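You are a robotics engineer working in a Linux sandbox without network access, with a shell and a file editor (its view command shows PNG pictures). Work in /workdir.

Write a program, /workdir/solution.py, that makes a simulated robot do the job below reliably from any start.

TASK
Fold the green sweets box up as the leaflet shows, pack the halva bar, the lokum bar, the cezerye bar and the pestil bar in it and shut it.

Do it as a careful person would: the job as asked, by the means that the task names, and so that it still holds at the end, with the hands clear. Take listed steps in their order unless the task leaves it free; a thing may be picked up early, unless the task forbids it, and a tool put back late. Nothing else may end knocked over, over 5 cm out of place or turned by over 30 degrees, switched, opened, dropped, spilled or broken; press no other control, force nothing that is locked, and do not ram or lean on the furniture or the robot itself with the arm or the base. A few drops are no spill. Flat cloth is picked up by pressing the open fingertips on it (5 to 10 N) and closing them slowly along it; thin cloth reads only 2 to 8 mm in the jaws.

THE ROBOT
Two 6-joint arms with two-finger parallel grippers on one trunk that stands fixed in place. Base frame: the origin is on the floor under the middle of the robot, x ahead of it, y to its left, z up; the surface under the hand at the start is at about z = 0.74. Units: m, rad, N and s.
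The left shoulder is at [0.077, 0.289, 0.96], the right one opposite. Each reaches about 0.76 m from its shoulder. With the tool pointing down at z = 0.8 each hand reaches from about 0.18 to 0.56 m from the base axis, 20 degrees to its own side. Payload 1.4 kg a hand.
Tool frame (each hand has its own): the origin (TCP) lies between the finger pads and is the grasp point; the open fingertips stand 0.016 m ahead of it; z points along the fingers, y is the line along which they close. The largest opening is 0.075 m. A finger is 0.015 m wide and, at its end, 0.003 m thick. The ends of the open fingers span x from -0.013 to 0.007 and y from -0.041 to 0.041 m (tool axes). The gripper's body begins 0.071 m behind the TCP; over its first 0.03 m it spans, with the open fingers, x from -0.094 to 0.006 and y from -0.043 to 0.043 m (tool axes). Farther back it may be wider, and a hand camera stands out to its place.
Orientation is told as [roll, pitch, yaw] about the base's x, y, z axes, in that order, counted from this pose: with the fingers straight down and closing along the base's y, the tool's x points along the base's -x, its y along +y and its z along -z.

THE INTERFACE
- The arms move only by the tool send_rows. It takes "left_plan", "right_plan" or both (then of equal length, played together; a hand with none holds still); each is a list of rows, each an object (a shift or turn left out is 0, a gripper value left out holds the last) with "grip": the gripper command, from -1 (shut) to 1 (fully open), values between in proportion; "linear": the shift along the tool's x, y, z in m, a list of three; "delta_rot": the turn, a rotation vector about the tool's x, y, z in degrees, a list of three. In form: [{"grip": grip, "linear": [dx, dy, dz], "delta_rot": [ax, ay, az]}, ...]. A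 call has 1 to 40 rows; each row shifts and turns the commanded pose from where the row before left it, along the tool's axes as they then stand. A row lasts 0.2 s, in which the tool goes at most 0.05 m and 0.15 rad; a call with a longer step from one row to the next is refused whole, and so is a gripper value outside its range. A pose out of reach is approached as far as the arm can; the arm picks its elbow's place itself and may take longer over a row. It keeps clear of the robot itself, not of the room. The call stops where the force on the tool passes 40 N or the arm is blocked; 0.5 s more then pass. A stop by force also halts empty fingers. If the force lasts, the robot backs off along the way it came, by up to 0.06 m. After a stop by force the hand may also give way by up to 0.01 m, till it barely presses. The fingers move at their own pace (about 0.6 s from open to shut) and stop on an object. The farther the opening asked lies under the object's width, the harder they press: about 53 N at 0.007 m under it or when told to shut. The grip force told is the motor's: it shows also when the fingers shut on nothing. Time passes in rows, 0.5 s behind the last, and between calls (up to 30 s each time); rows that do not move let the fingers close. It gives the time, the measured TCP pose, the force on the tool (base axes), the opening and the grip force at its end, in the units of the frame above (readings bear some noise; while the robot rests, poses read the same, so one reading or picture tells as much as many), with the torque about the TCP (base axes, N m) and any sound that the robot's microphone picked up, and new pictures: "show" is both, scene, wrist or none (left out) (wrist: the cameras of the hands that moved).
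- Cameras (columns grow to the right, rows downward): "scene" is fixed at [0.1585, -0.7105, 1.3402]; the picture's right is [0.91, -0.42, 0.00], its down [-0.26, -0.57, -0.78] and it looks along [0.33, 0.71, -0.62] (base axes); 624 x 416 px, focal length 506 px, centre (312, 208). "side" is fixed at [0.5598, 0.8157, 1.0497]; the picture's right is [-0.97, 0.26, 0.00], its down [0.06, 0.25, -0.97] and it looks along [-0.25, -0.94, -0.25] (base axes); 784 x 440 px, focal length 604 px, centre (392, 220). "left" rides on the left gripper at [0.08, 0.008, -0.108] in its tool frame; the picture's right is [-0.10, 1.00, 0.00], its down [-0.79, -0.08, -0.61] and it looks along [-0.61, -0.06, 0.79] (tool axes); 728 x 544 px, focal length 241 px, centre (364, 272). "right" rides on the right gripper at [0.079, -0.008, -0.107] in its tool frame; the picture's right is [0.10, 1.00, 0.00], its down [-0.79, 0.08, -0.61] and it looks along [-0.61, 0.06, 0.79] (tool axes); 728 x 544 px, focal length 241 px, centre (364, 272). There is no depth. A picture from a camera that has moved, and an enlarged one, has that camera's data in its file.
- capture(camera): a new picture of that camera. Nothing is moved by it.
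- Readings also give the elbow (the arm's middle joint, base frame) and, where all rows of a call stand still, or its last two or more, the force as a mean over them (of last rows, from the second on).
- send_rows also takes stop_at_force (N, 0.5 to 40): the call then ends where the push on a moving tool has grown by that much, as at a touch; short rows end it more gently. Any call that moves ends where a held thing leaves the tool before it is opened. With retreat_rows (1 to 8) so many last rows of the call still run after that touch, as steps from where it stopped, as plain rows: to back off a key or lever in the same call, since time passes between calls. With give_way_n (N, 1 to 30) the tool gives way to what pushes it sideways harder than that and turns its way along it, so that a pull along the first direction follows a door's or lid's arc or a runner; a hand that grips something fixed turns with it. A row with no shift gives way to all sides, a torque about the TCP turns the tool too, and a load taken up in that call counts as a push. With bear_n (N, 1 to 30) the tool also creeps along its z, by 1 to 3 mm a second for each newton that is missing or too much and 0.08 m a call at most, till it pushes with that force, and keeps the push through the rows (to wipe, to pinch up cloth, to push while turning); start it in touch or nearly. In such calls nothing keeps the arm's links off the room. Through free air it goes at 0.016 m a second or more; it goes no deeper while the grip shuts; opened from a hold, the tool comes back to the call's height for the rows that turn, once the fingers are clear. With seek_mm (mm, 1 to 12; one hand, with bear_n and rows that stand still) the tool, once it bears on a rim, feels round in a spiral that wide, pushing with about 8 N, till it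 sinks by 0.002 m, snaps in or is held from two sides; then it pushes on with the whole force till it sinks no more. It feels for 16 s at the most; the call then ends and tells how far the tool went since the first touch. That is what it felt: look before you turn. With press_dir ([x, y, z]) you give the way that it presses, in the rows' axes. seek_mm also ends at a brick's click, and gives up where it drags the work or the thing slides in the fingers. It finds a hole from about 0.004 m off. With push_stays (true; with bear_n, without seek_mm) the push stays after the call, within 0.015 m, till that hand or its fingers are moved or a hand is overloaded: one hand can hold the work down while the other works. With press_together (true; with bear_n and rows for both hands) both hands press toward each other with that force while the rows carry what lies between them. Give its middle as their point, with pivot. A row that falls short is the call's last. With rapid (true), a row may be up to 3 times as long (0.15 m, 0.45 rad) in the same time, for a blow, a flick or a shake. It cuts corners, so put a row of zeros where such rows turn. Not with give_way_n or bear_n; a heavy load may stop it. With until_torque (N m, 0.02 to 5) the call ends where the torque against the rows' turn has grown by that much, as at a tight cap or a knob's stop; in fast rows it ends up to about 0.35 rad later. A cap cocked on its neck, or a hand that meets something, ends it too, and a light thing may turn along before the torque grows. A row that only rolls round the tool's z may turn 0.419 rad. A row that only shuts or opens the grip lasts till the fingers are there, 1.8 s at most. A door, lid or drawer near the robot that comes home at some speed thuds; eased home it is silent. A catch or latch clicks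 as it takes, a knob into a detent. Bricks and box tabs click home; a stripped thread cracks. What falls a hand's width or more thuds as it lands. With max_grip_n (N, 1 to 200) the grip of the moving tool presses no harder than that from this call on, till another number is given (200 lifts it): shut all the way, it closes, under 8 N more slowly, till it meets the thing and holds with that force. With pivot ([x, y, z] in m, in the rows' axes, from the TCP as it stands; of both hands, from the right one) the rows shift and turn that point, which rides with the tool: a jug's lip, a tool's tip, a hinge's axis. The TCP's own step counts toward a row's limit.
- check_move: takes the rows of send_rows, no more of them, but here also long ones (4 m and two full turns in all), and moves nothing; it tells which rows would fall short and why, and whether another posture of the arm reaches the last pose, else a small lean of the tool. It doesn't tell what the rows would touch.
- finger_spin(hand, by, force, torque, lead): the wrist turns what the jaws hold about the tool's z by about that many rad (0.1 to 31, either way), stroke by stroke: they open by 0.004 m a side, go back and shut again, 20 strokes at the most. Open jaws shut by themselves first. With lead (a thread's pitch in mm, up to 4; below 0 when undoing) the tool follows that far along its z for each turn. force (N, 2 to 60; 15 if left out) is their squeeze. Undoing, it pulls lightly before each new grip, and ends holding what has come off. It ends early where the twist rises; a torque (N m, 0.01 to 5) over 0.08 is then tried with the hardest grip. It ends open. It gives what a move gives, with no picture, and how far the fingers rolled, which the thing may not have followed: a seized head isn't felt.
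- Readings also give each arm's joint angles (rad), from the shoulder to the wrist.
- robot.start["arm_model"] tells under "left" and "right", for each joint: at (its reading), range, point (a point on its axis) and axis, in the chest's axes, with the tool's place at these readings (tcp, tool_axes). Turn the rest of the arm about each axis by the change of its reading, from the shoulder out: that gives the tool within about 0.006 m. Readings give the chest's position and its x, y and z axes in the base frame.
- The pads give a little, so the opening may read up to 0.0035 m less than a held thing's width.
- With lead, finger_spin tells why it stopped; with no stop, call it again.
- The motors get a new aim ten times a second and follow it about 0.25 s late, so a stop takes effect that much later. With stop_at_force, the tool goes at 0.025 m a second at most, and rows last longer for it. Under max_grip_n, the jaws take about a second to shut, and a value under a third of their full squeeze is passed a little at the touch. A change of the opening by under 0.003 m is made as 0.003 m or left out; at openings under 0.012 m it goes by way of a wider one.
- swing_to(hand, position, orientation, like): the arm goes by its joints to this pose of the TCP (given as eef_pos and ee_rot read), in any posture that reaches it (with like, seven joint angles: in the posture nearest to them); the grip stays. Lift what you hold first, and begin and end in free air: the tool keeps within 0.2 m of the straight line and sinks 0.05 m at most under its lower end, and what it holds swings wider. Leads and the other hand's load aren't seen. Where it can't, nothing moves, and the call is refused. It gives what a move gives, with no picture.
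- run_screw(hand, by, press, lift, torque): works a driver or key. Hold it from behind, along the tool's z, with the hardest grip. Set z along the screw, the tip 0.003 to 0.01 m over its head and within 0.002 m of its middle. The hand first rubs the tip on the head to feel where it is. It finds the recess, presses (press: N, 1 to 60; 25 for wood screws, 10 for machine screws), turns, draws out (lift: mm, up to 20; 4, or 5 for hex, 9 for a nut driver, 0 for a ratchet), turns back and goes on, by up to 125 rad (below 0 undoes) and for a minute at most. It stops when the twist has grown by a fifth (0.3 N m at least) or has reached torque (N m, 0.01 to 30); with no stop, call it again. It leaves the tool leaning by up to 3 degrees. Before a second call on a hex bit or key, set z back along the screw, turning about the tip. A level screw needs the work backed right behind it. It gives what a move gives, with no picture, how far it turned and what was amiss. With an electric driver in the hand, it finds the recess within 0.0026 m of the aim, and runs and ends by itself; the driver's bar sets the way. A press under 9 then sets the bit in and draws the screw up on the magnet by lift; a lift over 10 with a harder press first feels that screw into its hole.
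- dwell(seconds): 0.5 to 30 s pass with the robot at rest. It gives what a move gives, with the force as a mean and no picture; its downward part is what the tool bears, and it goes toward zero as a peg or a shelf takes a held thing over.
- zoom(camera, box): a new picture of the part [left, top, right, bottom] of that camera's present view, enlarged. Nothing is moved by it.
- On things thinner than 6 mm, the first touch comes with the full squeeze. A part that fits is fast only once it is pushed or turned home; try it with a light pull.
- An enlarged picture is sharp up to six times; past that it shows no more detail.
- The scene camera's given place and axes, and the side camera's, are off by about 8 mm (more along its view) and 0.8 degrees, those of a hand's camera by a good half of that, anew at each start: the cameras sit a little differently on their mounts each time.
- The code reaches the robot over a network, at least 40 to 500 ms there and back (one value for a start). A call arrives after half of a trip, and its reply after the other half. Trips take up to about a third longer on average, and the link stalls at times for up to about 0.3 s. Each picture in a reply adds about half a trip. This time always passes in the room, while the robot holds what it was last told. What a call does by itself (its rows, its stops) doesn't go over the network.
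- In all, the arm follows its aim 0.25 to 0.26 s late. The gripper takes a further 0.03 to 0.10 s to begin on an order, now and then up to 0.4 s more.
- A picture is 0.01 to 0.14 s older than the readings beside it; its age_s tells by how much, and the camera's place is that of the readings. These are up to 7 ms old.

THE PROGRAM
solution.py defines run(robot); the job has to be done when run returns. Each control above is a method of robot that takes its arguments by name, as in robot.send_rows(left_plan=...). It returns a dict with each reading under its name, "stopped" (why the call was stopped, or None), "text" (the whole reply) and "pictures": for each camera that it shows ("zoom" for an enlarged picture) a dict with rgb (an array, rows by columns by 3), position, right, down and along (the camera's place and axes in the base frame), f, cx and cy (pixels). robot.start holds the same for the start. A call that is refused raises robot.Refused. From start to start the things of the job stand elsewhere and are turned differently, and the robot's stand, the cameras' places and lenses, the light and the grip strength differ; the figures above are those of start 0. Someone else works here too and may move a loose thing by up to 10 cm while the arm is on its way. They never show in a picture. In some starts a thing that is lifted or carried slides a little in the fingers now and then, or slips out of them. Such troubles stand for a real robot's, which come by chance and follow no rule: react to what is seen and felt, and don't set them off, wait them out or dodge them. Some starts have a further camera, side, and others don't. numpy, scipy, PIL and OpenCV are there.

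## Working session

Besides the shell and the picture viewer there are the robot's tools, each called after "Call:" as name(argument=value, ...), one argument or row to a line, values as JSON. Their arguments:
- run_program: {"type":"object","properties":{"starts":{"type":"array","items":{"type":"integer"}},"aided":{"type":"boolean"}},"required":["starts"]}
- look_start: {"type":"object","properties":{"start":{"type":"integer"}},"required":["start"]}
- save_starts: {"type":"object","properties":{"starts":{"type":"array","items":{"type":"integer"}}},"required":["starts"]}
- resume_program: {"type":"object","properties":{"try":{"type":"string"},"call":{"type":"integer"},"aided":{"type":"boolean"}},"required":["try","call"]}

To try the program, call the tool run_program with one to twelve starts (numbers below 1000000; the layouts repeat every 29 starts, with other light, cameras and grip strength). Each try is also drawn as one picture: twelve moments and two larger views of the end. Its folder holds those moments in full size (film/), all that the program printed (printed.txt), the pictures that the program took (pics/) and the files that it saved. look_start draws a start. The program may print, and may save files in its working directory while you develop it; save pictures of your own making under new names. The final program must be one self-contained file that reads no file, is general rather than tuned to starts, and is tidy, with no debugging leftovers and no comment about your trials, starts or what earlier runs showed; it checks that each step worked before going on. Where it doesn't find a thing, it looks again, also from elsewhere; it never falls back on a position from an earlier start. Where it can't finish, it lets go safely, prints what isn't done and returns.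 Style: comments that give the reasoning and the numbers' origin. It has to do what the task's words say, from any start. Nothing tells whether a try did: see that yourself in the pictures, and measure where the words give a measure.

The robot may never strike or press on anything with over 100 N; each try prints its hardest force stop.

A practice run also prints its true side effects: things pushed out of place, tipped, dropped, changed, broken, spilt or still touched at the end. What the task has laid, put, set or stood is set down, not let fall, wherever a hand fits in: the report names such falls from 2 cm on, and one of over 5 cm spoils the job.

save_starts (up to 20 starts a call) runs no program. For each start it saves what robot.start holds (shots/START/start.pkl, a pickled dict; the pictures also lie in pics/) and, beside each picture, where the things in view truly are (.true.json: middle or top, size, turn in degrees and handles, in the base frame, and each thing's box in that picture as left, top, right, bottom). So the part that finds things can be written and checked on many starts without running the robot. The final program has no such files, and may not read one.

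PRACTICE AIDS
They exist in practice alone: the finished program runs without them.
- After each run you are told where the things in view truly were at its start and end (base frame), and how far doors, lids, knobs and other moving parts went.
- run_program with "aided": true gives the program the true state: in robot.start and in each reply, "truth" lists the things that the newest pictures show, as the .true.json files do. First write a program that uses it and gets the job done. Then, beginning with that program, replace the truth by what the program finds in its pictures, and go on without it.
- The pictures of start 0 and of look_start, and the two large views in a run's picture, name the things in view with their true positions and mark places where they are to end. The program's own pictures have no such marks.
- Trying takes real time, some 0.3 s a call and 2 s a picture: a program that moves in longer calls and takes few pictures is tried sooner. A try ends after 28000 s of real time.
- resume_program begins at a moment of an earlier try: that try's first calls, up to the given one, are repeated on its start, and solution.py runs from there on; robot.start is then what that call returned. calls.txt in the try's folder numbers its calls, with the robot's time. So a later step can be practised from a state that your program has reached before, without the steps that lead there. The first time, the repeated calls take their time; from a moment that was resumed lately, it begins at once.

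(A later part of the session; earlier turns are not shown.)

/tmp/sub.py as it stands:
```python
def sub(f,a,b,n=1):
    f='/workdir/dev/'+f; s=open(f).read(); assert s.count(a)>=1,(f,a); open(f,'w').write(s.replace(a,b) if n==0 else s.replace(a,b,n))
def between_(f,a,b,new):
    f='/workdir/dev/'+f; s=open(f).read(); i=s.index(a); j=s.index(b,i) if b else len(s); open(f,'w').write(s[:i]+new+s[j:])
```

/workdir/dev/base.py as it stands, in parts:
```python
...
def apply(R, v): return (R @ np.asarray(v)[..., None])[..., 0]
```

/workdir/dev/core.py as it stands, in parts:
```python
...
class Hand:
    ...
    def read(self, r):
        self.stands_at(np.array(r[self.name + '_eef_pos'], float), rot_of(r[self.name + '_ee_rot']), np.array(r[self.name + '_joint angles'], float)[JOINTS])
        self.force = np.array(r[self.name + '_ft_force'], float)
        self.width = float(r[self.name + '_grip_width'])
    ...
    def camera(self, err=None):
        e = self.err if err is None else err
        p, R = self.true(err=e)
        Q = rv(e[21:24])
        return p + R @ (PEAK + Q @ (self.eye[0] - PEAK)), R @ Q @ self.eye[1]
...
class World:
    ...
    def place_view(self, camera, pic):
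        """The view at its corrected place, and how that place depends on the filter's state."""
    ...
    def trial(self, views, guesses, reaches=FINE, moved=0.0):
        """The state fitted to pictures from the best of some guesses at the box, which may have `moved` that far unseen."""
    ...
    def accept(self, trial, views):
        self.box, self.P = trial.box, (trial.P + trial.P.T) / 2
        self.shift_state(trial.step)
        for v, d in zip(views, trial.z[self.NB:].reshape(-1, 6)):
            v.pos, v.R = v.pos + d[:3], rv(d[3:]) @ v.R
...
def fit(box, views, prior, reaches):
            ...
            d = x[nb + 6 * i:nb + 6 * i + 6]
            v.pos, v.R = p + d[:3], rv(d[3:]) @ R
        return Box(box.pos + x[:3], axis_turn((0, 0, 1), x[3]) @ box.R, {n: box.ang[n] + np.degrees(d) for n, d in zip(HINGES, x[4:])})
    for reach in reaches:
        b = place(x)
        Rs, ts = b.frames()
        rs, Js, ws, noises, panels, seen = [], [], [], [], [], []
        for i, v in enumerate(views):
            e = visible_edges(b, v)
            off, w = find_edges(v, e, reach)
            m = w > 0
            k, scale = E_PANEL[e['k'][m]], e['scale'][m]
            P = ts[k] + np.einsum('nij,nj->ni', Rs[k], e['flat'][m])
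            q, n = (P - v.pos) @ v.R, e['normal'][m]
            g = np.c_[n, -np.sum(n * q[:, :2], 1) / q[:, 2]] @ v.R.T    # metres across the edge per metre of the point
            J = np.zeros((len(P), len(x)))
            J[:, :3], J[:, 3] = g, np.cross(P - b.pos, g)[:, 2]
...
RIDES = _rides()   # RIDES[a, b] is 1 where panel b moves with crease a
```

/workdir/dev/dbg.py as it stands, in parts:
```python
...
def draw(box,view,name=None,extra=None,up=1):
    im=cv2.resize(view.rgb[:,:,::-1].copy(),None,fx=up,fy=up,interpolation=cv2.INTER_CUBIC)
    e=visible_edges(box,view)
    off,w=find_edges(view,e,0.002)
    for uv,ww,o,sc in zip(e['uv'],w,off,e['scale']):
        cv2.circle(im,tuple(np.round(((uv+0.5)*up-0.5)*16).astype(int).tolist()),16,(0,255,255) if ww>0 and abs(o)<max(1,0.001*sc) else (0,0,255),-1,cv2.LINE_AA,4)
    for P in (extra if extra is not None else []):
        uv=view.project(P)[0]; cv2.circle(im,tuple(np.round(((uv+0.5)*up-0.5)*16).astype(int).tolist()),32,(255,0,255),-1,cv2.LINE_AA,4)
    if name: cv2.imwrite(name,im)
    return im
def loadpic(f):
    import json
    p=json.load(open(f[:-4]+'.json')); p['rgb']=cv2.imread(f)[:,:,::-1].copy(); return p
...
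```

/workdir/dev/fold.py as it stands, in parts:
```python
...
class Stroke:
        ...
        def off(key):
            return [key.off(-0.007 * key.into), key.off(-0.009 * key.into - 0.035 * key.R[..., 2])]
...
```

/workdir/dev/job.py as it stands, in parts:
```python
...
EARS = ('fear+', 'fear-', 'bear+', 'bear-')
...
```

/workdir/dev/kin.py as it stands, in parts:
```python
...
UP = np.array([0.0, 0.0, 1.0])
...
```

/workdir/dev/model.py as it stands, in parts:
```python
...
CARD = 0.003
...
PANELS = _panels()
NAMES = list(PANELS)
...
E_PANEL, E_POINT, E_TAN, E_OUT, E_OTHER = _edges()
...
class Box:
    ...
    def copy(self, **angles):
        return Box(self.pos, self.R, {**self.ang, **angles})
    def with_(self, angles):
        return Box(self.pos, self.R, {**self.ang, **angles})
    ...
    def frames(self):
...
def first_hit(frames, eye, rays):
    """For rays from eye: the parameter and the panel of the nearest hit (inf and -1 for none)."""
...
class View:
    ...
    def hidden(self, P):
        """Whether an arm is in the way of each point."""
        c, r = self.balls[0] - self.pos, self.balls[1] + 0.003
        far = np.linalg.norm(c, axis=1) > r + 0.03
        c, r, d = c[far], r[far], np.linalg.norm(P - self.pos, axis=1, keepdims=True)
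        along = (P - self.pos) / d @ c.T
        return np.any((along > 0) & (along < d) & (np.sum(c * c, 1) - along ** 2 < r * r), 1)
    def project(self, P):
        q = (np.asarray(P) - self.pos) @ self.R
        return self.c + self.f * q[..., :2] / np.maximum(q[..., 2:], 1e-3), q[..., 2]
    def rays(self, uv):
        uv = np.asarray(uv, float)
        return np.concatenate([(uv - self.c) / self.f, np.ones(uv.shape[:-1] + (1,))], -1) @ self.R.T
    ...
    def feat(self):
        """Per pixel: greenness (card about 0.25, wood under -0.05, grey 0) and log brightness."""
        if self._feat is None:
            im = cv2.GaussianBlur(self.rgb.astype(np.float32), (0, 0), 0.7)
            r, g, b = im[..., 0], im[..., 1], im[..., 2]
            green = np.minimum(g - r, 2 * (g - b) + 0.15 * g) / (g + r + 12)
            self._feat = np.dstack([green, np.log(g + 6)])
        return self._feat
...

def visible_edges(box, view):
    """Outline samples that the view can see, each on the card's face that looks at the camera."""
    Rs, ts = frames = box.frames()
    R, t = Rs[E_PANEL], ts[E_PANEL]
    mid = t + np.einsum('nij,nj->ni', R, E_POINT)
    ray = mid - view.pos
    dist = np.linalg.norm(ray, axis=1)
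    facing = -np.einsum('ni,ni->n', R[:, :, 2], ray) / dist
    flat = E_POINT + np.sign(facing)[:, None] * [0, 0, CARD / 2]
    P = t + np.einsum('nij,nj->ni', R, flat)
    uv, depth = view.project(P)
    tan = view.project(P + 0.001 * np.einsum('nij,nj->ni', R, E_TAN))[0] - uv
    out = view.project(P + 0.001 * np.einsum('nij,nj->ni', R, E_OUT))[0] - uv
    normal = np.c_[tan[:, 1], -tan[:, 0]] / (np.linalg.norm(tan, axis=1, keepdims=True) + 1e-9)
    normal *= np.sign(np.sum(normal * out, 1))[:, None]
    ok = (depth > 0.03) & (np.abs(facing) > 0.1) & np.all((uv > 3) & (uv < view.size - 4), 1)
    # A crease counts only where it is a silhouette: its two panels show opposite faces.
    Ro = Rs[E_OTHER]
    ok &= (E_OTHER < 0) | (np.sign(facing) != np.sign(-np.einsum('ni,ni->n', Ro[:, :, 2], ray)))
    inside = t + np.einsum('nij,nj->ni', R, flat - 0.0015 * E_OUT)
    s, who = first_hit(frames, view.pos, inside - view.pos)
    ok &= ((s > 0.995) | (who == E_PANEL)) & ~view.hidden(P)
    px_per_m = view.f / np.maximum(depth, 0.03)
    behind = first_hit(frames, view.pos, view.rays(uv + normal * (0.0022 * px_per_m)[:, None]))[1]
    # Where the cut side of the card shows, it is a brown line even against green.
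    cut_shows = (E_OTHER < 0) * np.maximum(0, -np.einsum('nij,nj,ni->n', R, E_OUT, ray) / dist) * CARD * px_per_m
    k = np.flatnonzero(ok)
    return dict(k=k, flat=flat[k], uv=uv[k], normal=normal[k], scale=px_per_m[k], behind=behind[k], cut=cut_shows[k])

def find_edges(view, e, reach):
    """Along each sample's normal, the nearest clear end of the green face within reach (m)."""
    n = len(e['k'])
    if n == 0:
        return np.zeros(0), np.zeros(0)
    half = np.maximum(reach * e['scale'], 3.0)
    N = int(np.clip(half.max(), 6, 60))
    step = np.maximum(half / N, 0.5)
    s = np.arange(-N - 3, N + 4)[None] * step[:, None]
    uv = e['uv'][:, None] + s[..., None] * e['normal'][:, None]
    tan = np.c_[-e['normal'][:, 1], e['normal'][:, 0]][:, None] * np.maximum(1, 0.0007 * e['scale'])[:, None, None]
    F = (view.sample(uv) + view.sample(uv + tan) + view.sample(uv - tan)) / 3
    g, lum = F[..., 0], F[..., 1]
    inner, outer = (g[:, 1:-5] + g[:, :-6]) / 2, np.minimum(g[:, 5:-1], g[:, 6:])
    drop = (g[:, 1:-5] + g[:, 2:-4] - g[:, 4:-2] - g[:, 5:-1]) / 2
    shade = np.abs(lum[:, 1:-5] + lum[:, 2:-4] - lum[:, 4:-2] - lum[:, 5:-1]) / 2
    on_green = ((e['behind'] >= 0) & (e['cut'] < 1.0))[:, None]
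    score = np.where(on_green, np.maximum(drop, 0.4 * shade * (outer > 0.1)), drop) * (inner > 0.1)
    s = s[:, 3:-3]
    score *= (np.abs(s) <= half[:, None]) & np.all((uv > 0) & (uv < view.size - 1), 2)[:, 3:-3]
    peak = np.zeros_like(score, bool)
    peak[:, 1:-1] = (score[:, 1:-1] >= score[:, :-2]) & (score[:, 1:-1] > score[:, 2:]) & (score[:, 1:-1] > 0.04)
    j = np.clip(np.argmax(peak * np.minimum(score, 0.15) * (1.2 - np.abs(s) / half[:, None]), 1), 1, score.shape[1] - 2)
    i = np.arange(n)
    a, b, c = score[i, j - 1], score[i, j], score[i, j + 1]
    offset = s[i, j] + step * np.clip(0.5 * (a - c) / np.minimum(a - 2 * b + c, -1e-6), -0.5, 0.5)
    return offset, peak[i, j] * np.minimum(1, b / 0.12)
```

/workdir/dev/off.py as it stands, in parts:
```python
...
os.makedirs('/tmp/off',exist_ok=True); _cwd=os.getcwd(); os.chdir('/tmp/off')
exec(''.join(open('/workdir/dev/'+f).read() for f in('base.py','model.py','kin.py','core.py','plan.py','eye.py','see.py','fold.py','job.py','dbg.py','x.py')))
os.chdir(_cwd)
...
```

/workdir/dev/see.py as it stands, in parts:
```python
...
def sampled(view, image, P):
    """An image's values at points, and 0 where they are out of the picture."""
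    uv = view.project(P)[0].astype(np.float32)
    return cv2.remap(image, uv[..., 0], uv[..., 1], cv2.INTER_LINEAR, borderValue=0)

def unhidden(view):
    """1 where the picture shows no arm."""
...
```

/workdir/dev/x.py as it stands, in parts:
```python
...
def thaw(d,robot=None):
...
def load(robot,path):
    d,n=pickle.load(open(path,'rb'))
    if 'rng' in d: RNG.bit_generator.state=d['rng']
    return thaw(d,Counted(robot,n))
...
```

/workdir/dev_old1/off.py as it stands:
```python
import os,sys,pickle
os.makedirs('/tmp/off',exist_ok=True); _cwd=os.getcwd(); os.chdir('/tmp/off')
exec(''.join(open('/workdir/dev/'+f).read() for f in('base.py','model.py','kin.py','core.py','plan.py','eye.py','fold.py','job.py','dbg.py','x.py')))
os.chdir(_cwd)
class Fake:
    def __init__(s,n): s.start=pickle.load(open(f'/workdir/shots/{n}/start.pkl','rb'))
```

```bash
cd /workdir && cat > dev/lk.py <<'E'
exec(open('/workdir/dev/off.py').read())
import glob,json
def pic_index(d):
    """call number -> picture file, from the order of captures"""
    calls=[l.split() for l in open(f'/workdir/runs/{d}/calls.txt') if l[0].isdigit()]
    caps=[int(c[0]) for c in calls if c[3].startswith('capture')]
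    files=sorted((f for f in glob.glob(f'/workdir/runs/{d}/pics/*.png') if 'zoom' not in f and not os.path.basename(f).startswith('000')),key=lambda f:int(os.path.basename(f).split('_')[0]))
    assert len(caps)==len(files),(len(caps),len(files))
    return dict(zip(caps,files))
_IDX={}
def case(d,n):
    """world before the look, its views, the tries and the truth"""
    if d not in _IDX: _IDX[d]=pic_index(d)
    s,cams,tries=pickle.load(open(f'/workdir/runs/{d}/look_{n:04d}.pkl','rb')); W=thaw(s)
    views=[W.place_view(c,loadpic(_IDX[d][n+i])) for i,c in enumerate(cams)]
    f=f'/workdir/runs/{d}/true_{n:04d}.pkl'
    return W,views,tries,pickle.load(open(f,'rb')) if os.path.exists(f) else None
def cases(d,full=True):
    out=[]
    for f in sorted(glob.glob(f'/workdir/runs/{d}/look_*.pkl')):
        if not full or len(pickle.load(open(f,'rb'))[1])>2: out.append(int(f[-8:-4]))
    return out
def crops(box,views,name,marks=True,size=480):
    ims=[]
    for v in views:
        Rs,ts=box.frames(); uv,dep=v.project(ts[E_PANEL]+apply(Rs[E_PANEL],E_POINT)); uv=uv[dep>0.03]
        lo=np.clip(uv.min(0)-10,0,v.size-20).astype(int); hi=np.clip(uv.max(0)+10,lo+20,v.size).astype(int)
        up=max(1,int(round(size/(hi-lo).max()+0.3)))
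        im=draw(box,v,up=up) if marks else cv2.resize(v.rgb[:,:,::-1].copy(),None,fx=up,fy=up,interpolation=cv2.INTER_CUBIC)
        im=im[lo[1]*up:hi[1]*up,lo[0]*up:hi[0]*up]; k=min(size*1.3/im.shape[1],size/im.shape[0]); im=cv2.resize(im,None,fx=k,fy=k,interpolation=cv2.INTER_AREA)
        o=np.zeros((size,int(size*1.3)+1,3),np.uint8); o[:im.shape[0],:im.shape[1]]=im[:size]; ims.append(o)
    while len(ims)%2: ims.append(0*ims[0])
    cv2.imwrite(name,np.vstack([np.hstack(ims[i:i+2]) for i in range(0,len(ims),2)]))
E
cat > /tmp/c.py <<'E'
exec(open('/workdir/dev/lk.py').read())
W,views,tries,T=case('085_start12',94)
best=W.trial(views,[W.box.with_(t) for t in tries]); W.accept(best,views)
crops(W.box,views,'/tmp/v.png',False,420)
print(T[2])
E
head -5 runs/085_start12/calls.txt; OMP_NUM_THREADS=1 python3 /tmp/c.py
```

```text
1 0.1 s zoom
2 0.4 s zoom
3 3.8 s send_rows
4 7.0 s send_rows
5 7.1 s capture
{'fear+': -28.9, 'side-': 0.0, 'wing+': 0.0, 'top': -0.0, 'bear+': -29.0, 'front': 0.0, 'back': 0.0, 'side+': 86.7, 'inner': -0.0, 'bear-': 0.0, 'fear-': 0.0}
```

View /tmp/v.png

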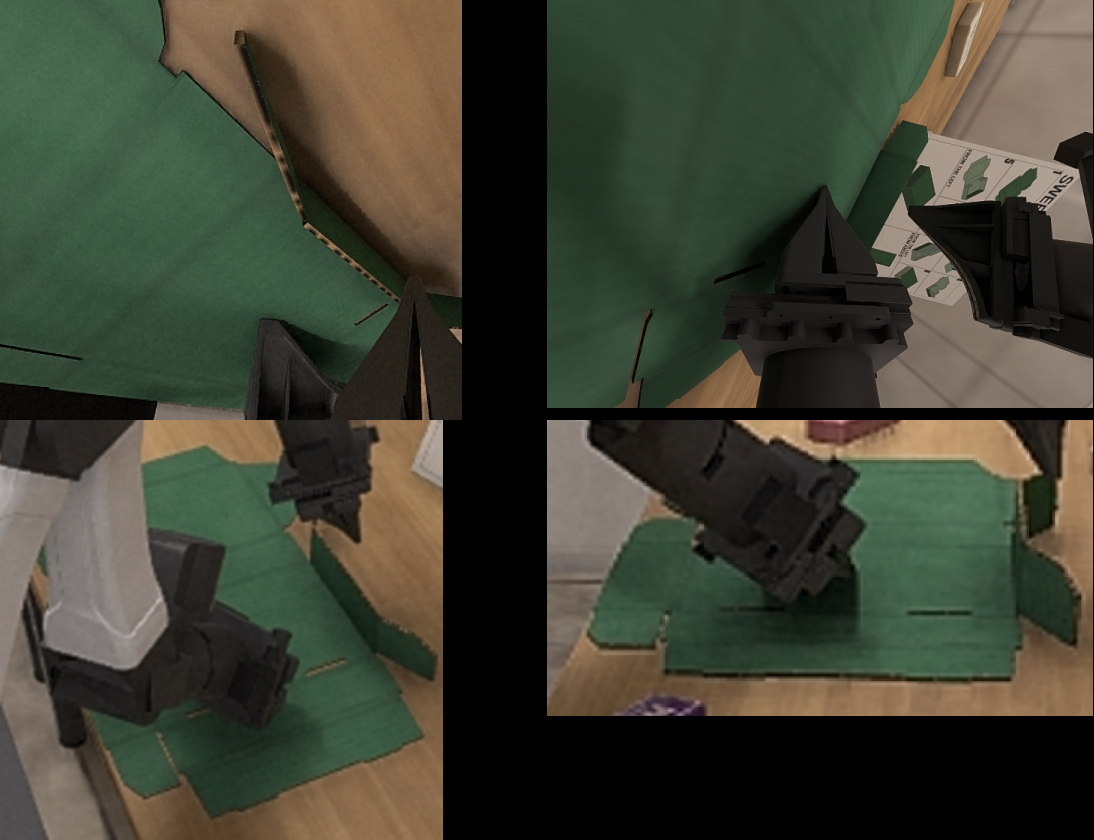

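```bash
cd /workdir && cp -r dev dev_old_0130 && cat /tmp/sub.py && python3 - <<'E'
exec(open('/tmp/sub.py').read())
between_('model.py','def visible_edges(','def find_edges(','''def visible_edges(view, frames, k=np.arange(len(E_PANEL)), variants=None):
    """The outline samples k that the view can see past the panels at `frames`, each on the card's face that looks
    at the camera. With `variants`, a list of frames, the samples are taken on each of these."""
    Rs, ts = map(np.array, zip(*(variants or [frames])))
    variant, k = np.repeat(np.arange(len(Rs)), len(k)), np.tile(k, len(Rs))
    panel, outward, cut = E_PANEL[k], E_OUT[k], E_OTHER[k] < 0
    R, t = Rs[variant, panel], ts[variant, panel]
    ray = t + apply(R, E_POINT[k]) - view.pos
    ray /= np.linalg.norm(ray, axis=1, keepdims=True)
    facing = -np.sum(R[:, :, 2] * ray, 1)
    flat = E_POINT[k] + np.sign(facing)[:, None] * [0, 0, CARD / 2]
    P, outward = t + apply(R, flat), apply(R, outward)
    uv, depth = view.project(P)
    tan = view.project(P + 0.001 * apply(R, E_TAN[k]))[0] - uv
    normal = np.c_[tan[:, 1], -tan[:, 0]] / (np.linalg.norm(tan, axis=1, keepdims=True) + 1e-9)
    normal *= np.sign(np.sum(normal * (view.project(P + 0.001 * outward)[0] - uv), 1))[:, None]
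    ok = (depth > 0.03) & (np.abs(facing) > 0.1) & np.all((uv > 3) & (uv < view.size - 4), 1)
    # A crease counts only where it is a silhouette: its two panels show opposite faces.
    ok &= cut | (facing * np.sum(Rs[variant, E_OTHER[k], :, 2] * ray, 1) > 0)
    s, who = first_hit(frames, view.pos, (P - 0.0015 * outward - view.pos)[ok])
    ok[ok] = ((s > 0.995) | (who == panel[ok])) & ~view.hidden(P[ok])
    uv, normal, px_per_m = uv[ok], normal[ok], view.f / depth[ok]
    behind = first_hit(frames, view.pos, view.rays(uv + normal * (0.0022 * px_per_m)[:, None]))[1]
    # Where the cut side of the card shows, it is a brown line even against green.
    cut_shows = (cut * np.maximum(0, -np.sum(outward * ray, 1)))[ok] * CARD * px_per_m
    return dict(k=k[ok], variant=variant[ok], flat=flat[ok], uv=uv, normal=normal, scale=px_per_m, behind=behind, cut=cut_shows)

''')
sub('core.py','e = visible_edges(b, v)','e = visible_edges(v, (Rs, ts))')
sub('dbg.py','e=visible_edges(box,view)','e=visible_edges(view,box.frames())')
E
cat > /tmp/c.py <<'E'
exec(open('/workdir/dev/lk.py').read())
def profile(box, views, names, values, every=1):
    moving = RIDES[NAMES.index(names[0])] > 0
    Rs, ts = box.frames()
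    rest = Rs, ts - 9 * moving[:, None] * UP
    variants = [box.with_(dict(zip(names, v))).frames() for v in values]
    k = np.flatnonzero(moving[E_PANEL])[::every]
    total = np.zeros(len(values))
    for v in views:
        e = visible_edges(v, rest, k, variants)
        off, w = find_edges(v, e, 0.004)
        total += np.bincount(e['variant'], w * np.exp(-(off / e['scale'] / 0.003) ** 2) - 0.3, len(values))
    return total * every
for d,n in (('085_start12',94),('085_start12',207),('084_start12',484),('084_start28',496)):
    n=min(cases(d),key=lambda m:abs(m-n))
    W,views,tries,T=case(d,n)
    t=time.time(); best=W.trial(views,[W.box.with_(t) for t in tries]); W.accept(best,views); print(d,n,'trial',round(time.time()-t,2))
    for name in ('side+','fear+','bear+','fear-','bear-'):
        vals=np.arange(-45,106,5.)[:,None]; t=time.time()
        p=profile(W.box,views,(name,),vals); i=NAMES.index(name)
        print(name,round(W.box.ang[name]),T[2].get(name),f'{best.good[i]}/{best.seen[i]}',' '.join(f'{x:.0f}' for x in p),round(time.time()-t,2))
E
OMP_NUM_THREADS=1 python3 /tmp/c.py
```

```text
def sub(f,a,b,n=1):
    f='/workdir/dev/'+f; s=open(f).read(); assert s.count(a)>=1,(f,a); open(f,'w').write(s.replace(a,b) if n==0 else s.replace(a,b,n))
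def between_(f,a,b,new):
    f='/workdir/dev/'+f; s=open(f).read(); i=s.index(a); j=s.index(b,i) if b else len(s); open(f,'w').write(s[:i]+new+s[j:])
085_start12 94 trial 0.26
side+ 85 86.7 58/84 -56 -33 -28 -52 -61 -62 -62 -72 -71 -71 -72 -73 -72 -72 -70 -69 -62 -43 -28 -35 -40 -41 -38 -41 -42 -18 13 -7 -23 -24 -21 0.07
fear+ 0 -28.9 2/27 -6 0 8 25 11 -5 -10 -10 -11 -6 -4 -12 -11 -13 -14 -9 -9 -9 -17 -17 -16 -15 -14 -14 -19 -16 -16 -15 -11 -12 -16 0.02
bear+ -1 -29.0 10/63 -15 -10 -6 -6 -5 -15 -21 -20 -11 -7 -18 -21 -21 -21 -20 -20 -20 -21 -23 -24 -25 -25 -22 -21 -24 -25 -26 -27 -25 -22 -23 0.02
fear- 0 0.0 56/63 -9 -9 -8 -10 -8 -6 -4 0 10 25 13 3 1 0 -7 -8 -9 -8 -7 -8 -8 -8 -8 -9 -8 -8 -9 -11 -12 -12 -12 0.02
bear- 0 0.0 12/21 -4 -4 -3 -3 -3 -2 -2 -0 2 7 3 0 -1 -2 -2 -2 -3 -3 -3 -3 -4 -1 -1 -1 -1 -3 -10 -11 -10 -11 -11 0.02
085_start12 207 trial 0.17
side+ 87 86.4 42/42 -32 -31 -29 -22 -16 -14 -18 -33 -37 -36 -36 -37 -38 -38 -37 -36 -29 -23 -23 -21 -14 -11 -10 -15 -16 -13 5 2 -3 -9 -13 0.07
fear+ 1 -28.8 4/47 0 6 13 17 5 -7 -10 -12 -12 -11 -4 -4 -12 -12 -11 -9 -9 -10 -10 -11 -10 -9 -8 -8 -7 -8 -5 -5 -5 -6 -7 0.02
bear+ 0 -28.9 3/25 -2 1 7 16 5 -4 -5 -2 -2 -4 -9 -7 -6 -5 -5 -5 -5 -4 -5 -5 -5 -4 -5 -5 -4 -5 -4 -4 -4 -3 -3 0.02
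fear- -7 -23.1 8/55 -17 -14 -10 -3 14 19 3 -4 -7 1 -4 -11 -19 -22 -23 -23 -24 -25 -25 -25 -25 -23 -24 -25 -25 -26 -29 -22 -18 -23 -24 0.03
bear- -21 -23.1 25/40 -9 -8 -7 -3 9 11 -1 -1 -3 -4 -8 -8 -8 -8 -7 -9 -7 -3 -4 -5 -6 -8 -10 -11 -12 -14 -14 -15 -16 -17 -17 0.02
084_start12 484 trial 0.61
side+ 86 85.6 29/35 -60 -57 -54 -54 -48 -38 -31 -36 -28 -26 -43 -51 -51 -48 -41 -39 -38 -41 -41 -40 -34 -30 -30 -33 -30 -18 2 -8 -22 -21 -19 0.07
fear+ 78 -33.9 2/26 7 11 15 2 -7 -10 -11 -12 -12 -7 -3 -3 -10 -9 -9 -9 -9 -9 -9 -8 -7 -6 -4 -4 -7 -7 -4 -4 -5 -6 -6 0.02
bear+ 80 -34.4 7/56 -7 5 24 10 -5 -15 -15 -10 -10 -11 -15 -12 -12 -10 -9 -10 -9 -10 -9 -10 -12 -10 -10 -9 -9 -9 -10 -10 -10 -8 0 0.02
fear- 79 79.3 59/63 -16 -16 -16 -17 -17 -17 -17 -14 -12 -5 -0 -1 -7 -12 -13 -14 -13 -11 -10 -9 -8 -6 -2 6 19 30 21 15 8 3 -1 0.02
bear- -5 None 13/13 -2 -1 -1 -1 -2 -2 -1 1 9 -1 -4 -4 -6 -8 -9 -9 -10 -11 -10 -11 -12 -11 -11 -11 -11 -11 -11 -11 -11 -11 -6 0.02
084_start28 497 trial 0.94
side+ 76 43.6 26/58 -18 -18 -30 -36 -41 -38 -44 -44 -42 -41 -38 -37 -36 -32 -19 1 24 40 49 29 8 2 6 7 3 -14 -27 -29 -24 -15 -13 0.06
fear+ 76 75.6 6/55 -7 -7 -8 -10 -11 -12 -11 -8 -5 -6 -11 -11 -12 -13 -12 -11 -9 -4 -5 -12 -13 -13 -13 -11 -10 -12 -11 -15 -15 -14 -17 0.02
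bear+ 5 -4.3 15/49 -6 -5 -5 -2 -2 1 3 3 2 -0 2 1 0 -3 -4 -6 -7 -9 -9 -9 -8 -10 -3 -4 -15 -16 -17 -18 -19 -12 -12 0.02
fear- 82 82.2 49/60 -7 -7 -7 -6 -6 -1 0 0 -3 2 -5 -9 -10 -12 -13 -12 -13 -13 -13 -13 -11 -8 -9 -4 6 14 10 -2 -9 -8 -9 0.02
bear- -1 None 34/50 -14 -14 -14 -13 -12 -10 -9 -7 -0 13 1 0 0 -4 -8 -12 -12 -12 -12 -13 -15 -16 -16 -17 -17 -17 -17 -17 -17 -17 -16 0.02
```

```bash
cd /workdir && cat > /tmp/scan.py <<'E'
def crease_match(box, views, names, values):
    """How well the panels that ride on a crease match the pictures, for each of the `values` of the named creases."""
    moving = RIDES[NAMES.index(names[0])] > 0
    Rs, ts = box.frames()
    rest, variants = (Rs, ts - 9 * moving[:, None] * UP), [box.with_(dict(zip(names, v))).frames() for v in values]
    every = 1 + 2 * (len(names) > 1)
    k, total = np.flatnonzero(moving[E_PANEL])[::every], np.zeros(len(values))
    Rs, ts = (np.array(a)[:, E_PANEL[k]] for a in zip(*variants))
    inside = ts + apply(Rs, E_POINT[k] - 0.005 * E_OUT[k])
    for v in views:
        e = visible_edges(v, rest, k, variants)
        off, w = find_edges(v, e, 0.004)
        total += np.bincount(e['variant'], w * np.exp(-(off / e['scale'] / 0.003) ** 2) - 0.3, len(values))
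        if REGION:
            # Where no other panel is behind or before it, a panel has to show green.
            ray = inside - v.pos
            alone = first_hit(rest, v.pos, ray.reshape(-1, 3))[1].reshape(len(values), -1) < 0
            facing = np.abs(np.sum(Rs[..., 2] * ray, -1)) / np.linalg.norm(ray, axis=-1)
            total += REGION * np.sum(alone * facing * sampled(v, np.clip(v.feat[..., 0] / 0.1, -1, 1) * unhidden(v), inside), 1)
    return total * every
SCANS = [(('side+',), [(-3, 100)]), (('side-',), [(-3, 100)])] + [((n,), [(-75, 108)]) for n in EARS] + [
    (('front', 'top'), [(0, 92), (0, 100)]), (('inner',), [(0, 100)]), (('back', 'lid'), [(0, 92), (0, 95)])] + [((n,), [(0, 110)]) for n in ('flap', 'wing+', 'wing-')]
E
cat > /tmp/c.py <<'E'
exec(open('/workdir/dev/lk.py').read()); exec(open('/tmp/scan.py').read())
rows=[]
for d in sys.argv[1].split(','):
  for n in cases(d)[1::int(sys.argv[2])]:
    W,views,tries,T=case(d,n)
    if T is None: continue
    best=W.trial(views,[W.box.with_(t) for t in tries]); W.accept(best,views)
    if best.share<0.4: continue
    for names,rng in SCANS:
        if len(names)>1 or names[0] not in T[2]: continue
        name=names[0]; vals=np.r_[W.box.ang[name],np.arange(*rng[0],3.)][:,None]; i=NAMES.index(name)
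        par=PANELS[name]['parent']; perr=abs(W.box.ang.get(par,0)-T[2].get(par,W.box.ang.get(par,0)))
        row=[d,n,name,W.box.ang[name],T[2][name],best.good[i],best.seen[i],perr]
        for REGION in (0,1):
            p=crease_match(W.box,views,names,vals); row.append(p)
        row.append(vals[:,0]); rows.append(row)
pickle.dump(rows,open('/tmp/rows_%s.pkl'%sys.argv[3],'wb'))
E
export OMP_NUM_THREADS=1; (timeout 560 python3 /tmp/c.py 084_start12,084_start1,084_start7 2 a & timeout 560 python3 /tmp/c.py 084_start28,084_start17,084_start23,085_start23,085_start28 2 b; wait); cat > /tmp/d.py <<'E'
import pickle,numpy as np
R=pickle.load(open('/tmp/rows_a.pkl','rb'))+pickle.load(open('/tmp/rows_b.pkl','rb'))
R=[r for r in R if r[7]<8]
print(len(R),'wrong',sum(abs(r[3]-r[4])>10 for r in R))
for reg in (0,0.5,1,2):
  for thr in (3,5,8,12):
    fix=miss=false=worse=0
    for d,n,name,est,true,g,s,perr,p0,p1,vals in R:
        p=p0+reg*(p1-p0); j=p.argmax(); jump=p[j]-p[0]>thr and abs(vals[j]-est)>6
        if abs(est-true)>10: 
            if jump and abs(vals[j]-true)<8: fix+=1
            elif jump: worse+=1
            else: miss+=1
        elif jump and abs(vals[j]-true)>8: false+=1
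    print(reg,thr,'fix',fix,'miss',miss,'wrongjump',worse,'false',false)
E
python3 /tmp/d.py
```

```text
777 wrong 87
0 3 fix 51 miss 30 wrongjump 6 false 12
0 5 fix 48 miss 34 wrongjump 5 false 11
0 8 fix 46 miss 38 wrongjump 3 false 8
0 12 fix 42 miss 43 wrongjump 2 false 2
0.5 3 fix 54 miss 26 wrongjump 7 false 13
0.5 5 fix 50 miss 32 wrongjump 5 false 11
0.5 8 fix 50 miss 34 wrongjump 3 false 8
0.5 12 fix 48 miss 37 wrongjump 2 false 3
1 3 fix 58 miss 23 wrongjump 6 false 16
1 5 fix 52 miss 31 wrongjump 4 false 13
1 8 fix 52 miss 33 wrongjump 2 false 8
1 12 fix 52 miss 34 wrongjump 1 false 5
2 3 fix 58 miss 19 wrongjump 10 false 25
2 5 fix 53 miss 29 wrongjump 5 false 21
2 8 fix 52 miss 32 wrongjump 3 false 16
2 12 fix 52 miss 34 wrongjump 1 false 13
```

```bash
cd /workdir && cat > /tmp/d.py <<'E'
import pickle,numpy as np
R=pickle.load(open('/tmp/rows_a.pkl','rb'))+pickle.load(open('/tmp/rows_b.pkl','rb'))
R=[r for r in R if r[7]<8]
reg,thr=1,5
for d,n,name,est,true,g,s,perr,p0,p1,vals in R:
    p=p0+reg*(p1-p0); j=p.argmax(); jump=p[j]-p[0]>thr and abs(vals[j]-est)>6
    k='miss' if abs(est-true)>10 and not jump else 'false' if jump and abs(vals[j]-true)>8 else None
    if k and not (k=='miss' and true>88): print(k,d[-7:],n,name,f'est {est:.0f} true {true:.0f} best {vals[j]:.0f} g {g}/{s} p cur {p[0]:.0f} best {p[j]:.0f} true {p[1+np.abs(vals[1:]-true).argmin()]:.0f}')
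E
python3 /tmp/d.py
```

```text
false start12 169 wing+ est -0 true 0 best 12 g 5/42 p cur 29 best 43 true 29
false start12 245 side+ est 87 true 87 best 60 g 36/42 p cur 75 best 106 true 77
false start12 1090 side+ est 84 true 84 best 3 g 48/51 p cur 59 best 65 true 60
false start12 1295 fear- est 76 true 90 best 105 g 9/55 p cur -3 best 3 true -8
false start12 1488 fear- est 80 true 90 best 99 g 18/81 p cur -8 best 4 true -8
false start12 1558 fear- est 80 true 90 best 102 g 16/84 p cur -7 best 2 true -8
false start12 1697 fear- est 79 true 90 best 99 g 15/84 p cur -9 best -1 true -8
false start12 1763 fear- est 78 true 90 best 99 g 14/86 p cur -10 best 3 true -7
miss start17 725 inner est 98 true 87 best 63 g 19/66 p cur 10 best 14 true 13
miss start17 779 inner est 101 true 87 best 101 g 77/157 p cur 38 best 38 true 12
miss start17 815 inner est 106 true 87 best 106 g 78/167 p cur 39 best 39 true 18
miss start17 948 inner est 107 true 87 best 107 g 77/168 p cur 42 best 42 true 23
miss start17 1011 inner est 104 true 87 best 104 g 98/190 p cur 60 best 60 true 11
miss start17 1069 inner est 106 true 87 best 106 g 113/205 p cur 68 best 68 true 9
miss start17 1145 inner est 106 true 87 best 106 g 66/147 p cur 41 best 41 true 4
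false start17 1145 wing- est 91 true 90 best 81 g 2/47 p cur -13 best -1 true -13
miss start17 1214 inner est 106 true 87 best 106 g 72/149 p cur 36 best 36 true 11
false start17 1214 wing- est 90 true 90 best 81 g 7/47 p cur -9 best -1 true -9
miss start17 1280 inner est 108 true 87 best 108 g 66/154 p cur 39 best 39 true 12
false start17 1280 wing- est 90 true 90 best 81 g 5/47 p cur -10 best -5 true -10
miss start17 1344 inner est 107 true 87 best 107 g 84/157 p cur 53 best 53 true 7
false start17 1344 wing- est 90 true 90 best 78 g 10/47 p cur -7 best 1 true -7
miss start17 1408 inner est 108 true 87 best 108 g 71/156 p cur 42 best 42 true 9
false start23 64 fear+ est 0 true 0 best 21 g 1/28 p cur -12 best 2 true -12
false start23 95 fear+ est 0 true 0 best 12 g 21/55 p cur 26 best 33 true 26
false start23 1188 bear- est 84 true 74 best 93 g 13/63 p cur 2 best 9 true 6
false start23 67 side- est 86 true 86 best 99 g 46/118 p cur 29 best 40 true 31
false start23 67 fear+ est -0 true 0 best 21 g 0/27 p cur -13 best 2 true -13
```

```bash
cd /workdir && python3 dev/st.py 084_start23 | cut -c1-200; grep -n "STOP\|SLIDE\|now" runs/084_start23/log.txt | sed -n 22,40p | cut -c1-200
```

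```text
== 084_start23
13 side- edge #1: l1.17 > side- 12
25 side- #1: l0.77 > bear- -18 fear- -18 side- 83
67 side+ edge #1: l0.97 > 
85 side+ edge #2: l0.92 > 
98 side+ edge #3: l0.86 > side+ 11
110 side+ #1: S l1.04 l0.73 > side+ 73
173 fear+ #1: l1.09 > fear+ 80 side+ 68
210 fear- #1: l0.89 > fear- 79 side- 79
251 bear+ #1: S l1.21 r0.98 > bear+ 82 bear- -17
316 side+ #2: l0.94 > side+ 73
357 bear- #1: S l1.17 r0.95 > bear- 86
426 side+ upright #1: l1.17 > side+ 72
445 side+ upright #2: l1.15 > side+ 72
462 side+ upright #3: l1.16 > side+ 72
478 side+ upright #4: l1.14 > side+ 72
495 side- upright #1: l1.07 > side- 84
512 inner edge #1: l0.99 > top 6
526 inner edge #2: l0.99 > inner 2
538 front #1: l0.84 > front 39 inner 6 top 29 !side- 86/80
580 roll #1: S l1.17 l0.79 STOP <CLICKS 0> MOVED > front 59 inner 23 top 41 !top 41/58 inner 23/6
667 roll #2: l0.75 STOP <CLICKS 0> > inner 53 top 35 !top 35/56 inner 53/33
736 roll #3: l0.85 STOP <CLICKS 0> > inner 43 top 54
800 side- upright #2: l1.11 MOVED <TROUBLE the box has moved> > side- 83
815 side+ upright #5: r1.12 > side+ 71
833 roll #4: S l1.11 l0.51 STOP <CLICKS 0> > inner 54 top 42 !top 42/56 inner 54/41
920 roll #5: l0.73 STOP <CLICKS 0> MOVED > fear- 86 front 43 !top 43/56 inner 54/42 fear- 86/80
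985 roll #6: l0.92 STOP <CLICKS 0> MOVED > front 54 inner 37 top 59 !side- 78/84
1052 roll #7: l0.88 STOP <CLICKS 0> MOVED > inner 57 top 38 !top 38/56 inner 57/42 side- 78/84
1122 roll #8: l0.83 STOP <CLICKS 0> > inner 37 top 58 !side- 78/84 bear- 84/74
1191 side- upright #3: l1.16 RESYNC > bear- 79 inner 32 side- 70 top 64 !top 64/54 inner 32/40 fear- 86/79
1211 side- upright #4: r1.08 > bear- 75 side- 85 !top 62/54 inner 30/40
1232 roll #9: l0.88 STOP <CLICKS 0> MOVED <GIVE UP the step "roll" has failed again and again> > front 55 inner 37 top 58
1304 end: <PEEK 1306 front 54 top 56 inner 42 lid 0 flap 0 side+ 73 wing- 0 0> > 
113:  now [405.0, 124.0] 159 side+ 73 fear+ 79 bear+ 82 side- 84 fear- 77 bear- 88
118:  now [405.0, 127.0] 159 top 6 side+ 72 fear+ 80 bear+ 83 side- 85 fear- 78 bear- 87
123:  now [405.0, 129.0] 159 top 9 inner 2 side+ 73 fear+ 80 bear+ 84 side- 85 fear- 78 bear- 87
130:  now [405.0, 127.0] 159 front 39 top 29 inner 6 side+ 72 fear+ 80 bear+ 83 side- 86 fear- 78 bear- 86
132:SLIDE 0.24 [-0.024  0.004  6.098]
137:  now [376.0, 132.0] 164 front 42 top 24 inner 5 side+ 72 fear+ 80 bear+ 83 side- 82 fear- 78 bear- 86
141:STOP stopped in row 2 (left hand): the force on the tool passed its limit a [[2.2, -0.4, 3.7], [-0.4, -1.7, 3.8]]
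142:STOP stopped in row 6 (left hand): the force on the tool passed its limit a [[-0.3, 0.5, 2.0], [0.0, 0.3, 0.5]]
143:STOP stopped in row 9 (left hand): the force on the tool passed its limit a [[1.7, -1.3, 6.4], [0.1, -1.1, -0.5]]
147:  now [370.0, 92.0] 168 front 59 top 41 inner 23 side+ 73 fear+ 81 bear+ 83 side- 84 fear- 81 bear- 87
153:STOP stopped in row 2 (left hand): the force on the tool passed its limit a [[2.9, -1.1, 3.5], [0.1, 0.0, 0.6]]
154:STOP stopped in row 2 (left hand): the force on the tool passed its limit a [[-0.1, -0.8, 6.8], [0.5, -0.2, 0.2]]
158:  now [358.0, 102.0] 164 front 57 top 35 inner 53 side+ 74 fear+ 81 bear+ 82 side- 83 fear- 81 bear- 87
162:STOP stopped in row 2 (left hand): the force on the tool passed its limit a [[-0.2, -0.2, 2.2], [0.5, 0.1, 0.6]]
163:STOP stopped in row 2 (left hand): the held thing left the tool; the comman [[-0.8, -1.0, 1.9], [-0.7, 0.3, -0.7]]
167:  now [347.0, 113.0] 161 front 55 top 54 inner 43 side+ 74 fear+ 82 bear+ 82 side- 80 fear- 82 bear- 87
176:  now [388.0, 75.0] 146 front 54 top 52 inner 45 side+ 72 fear+ 80 bear+ 83 side- 83 fear- 83 bear- 88
183:  now [385.0, 76.0] 146 front 54 top 55 inner 42 side+ 71 fear+ 81 bear+ 82 side- 81 fear- 80 bear- 87
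185:SLIDE -9 [-0.015  0.004 11.254]
```

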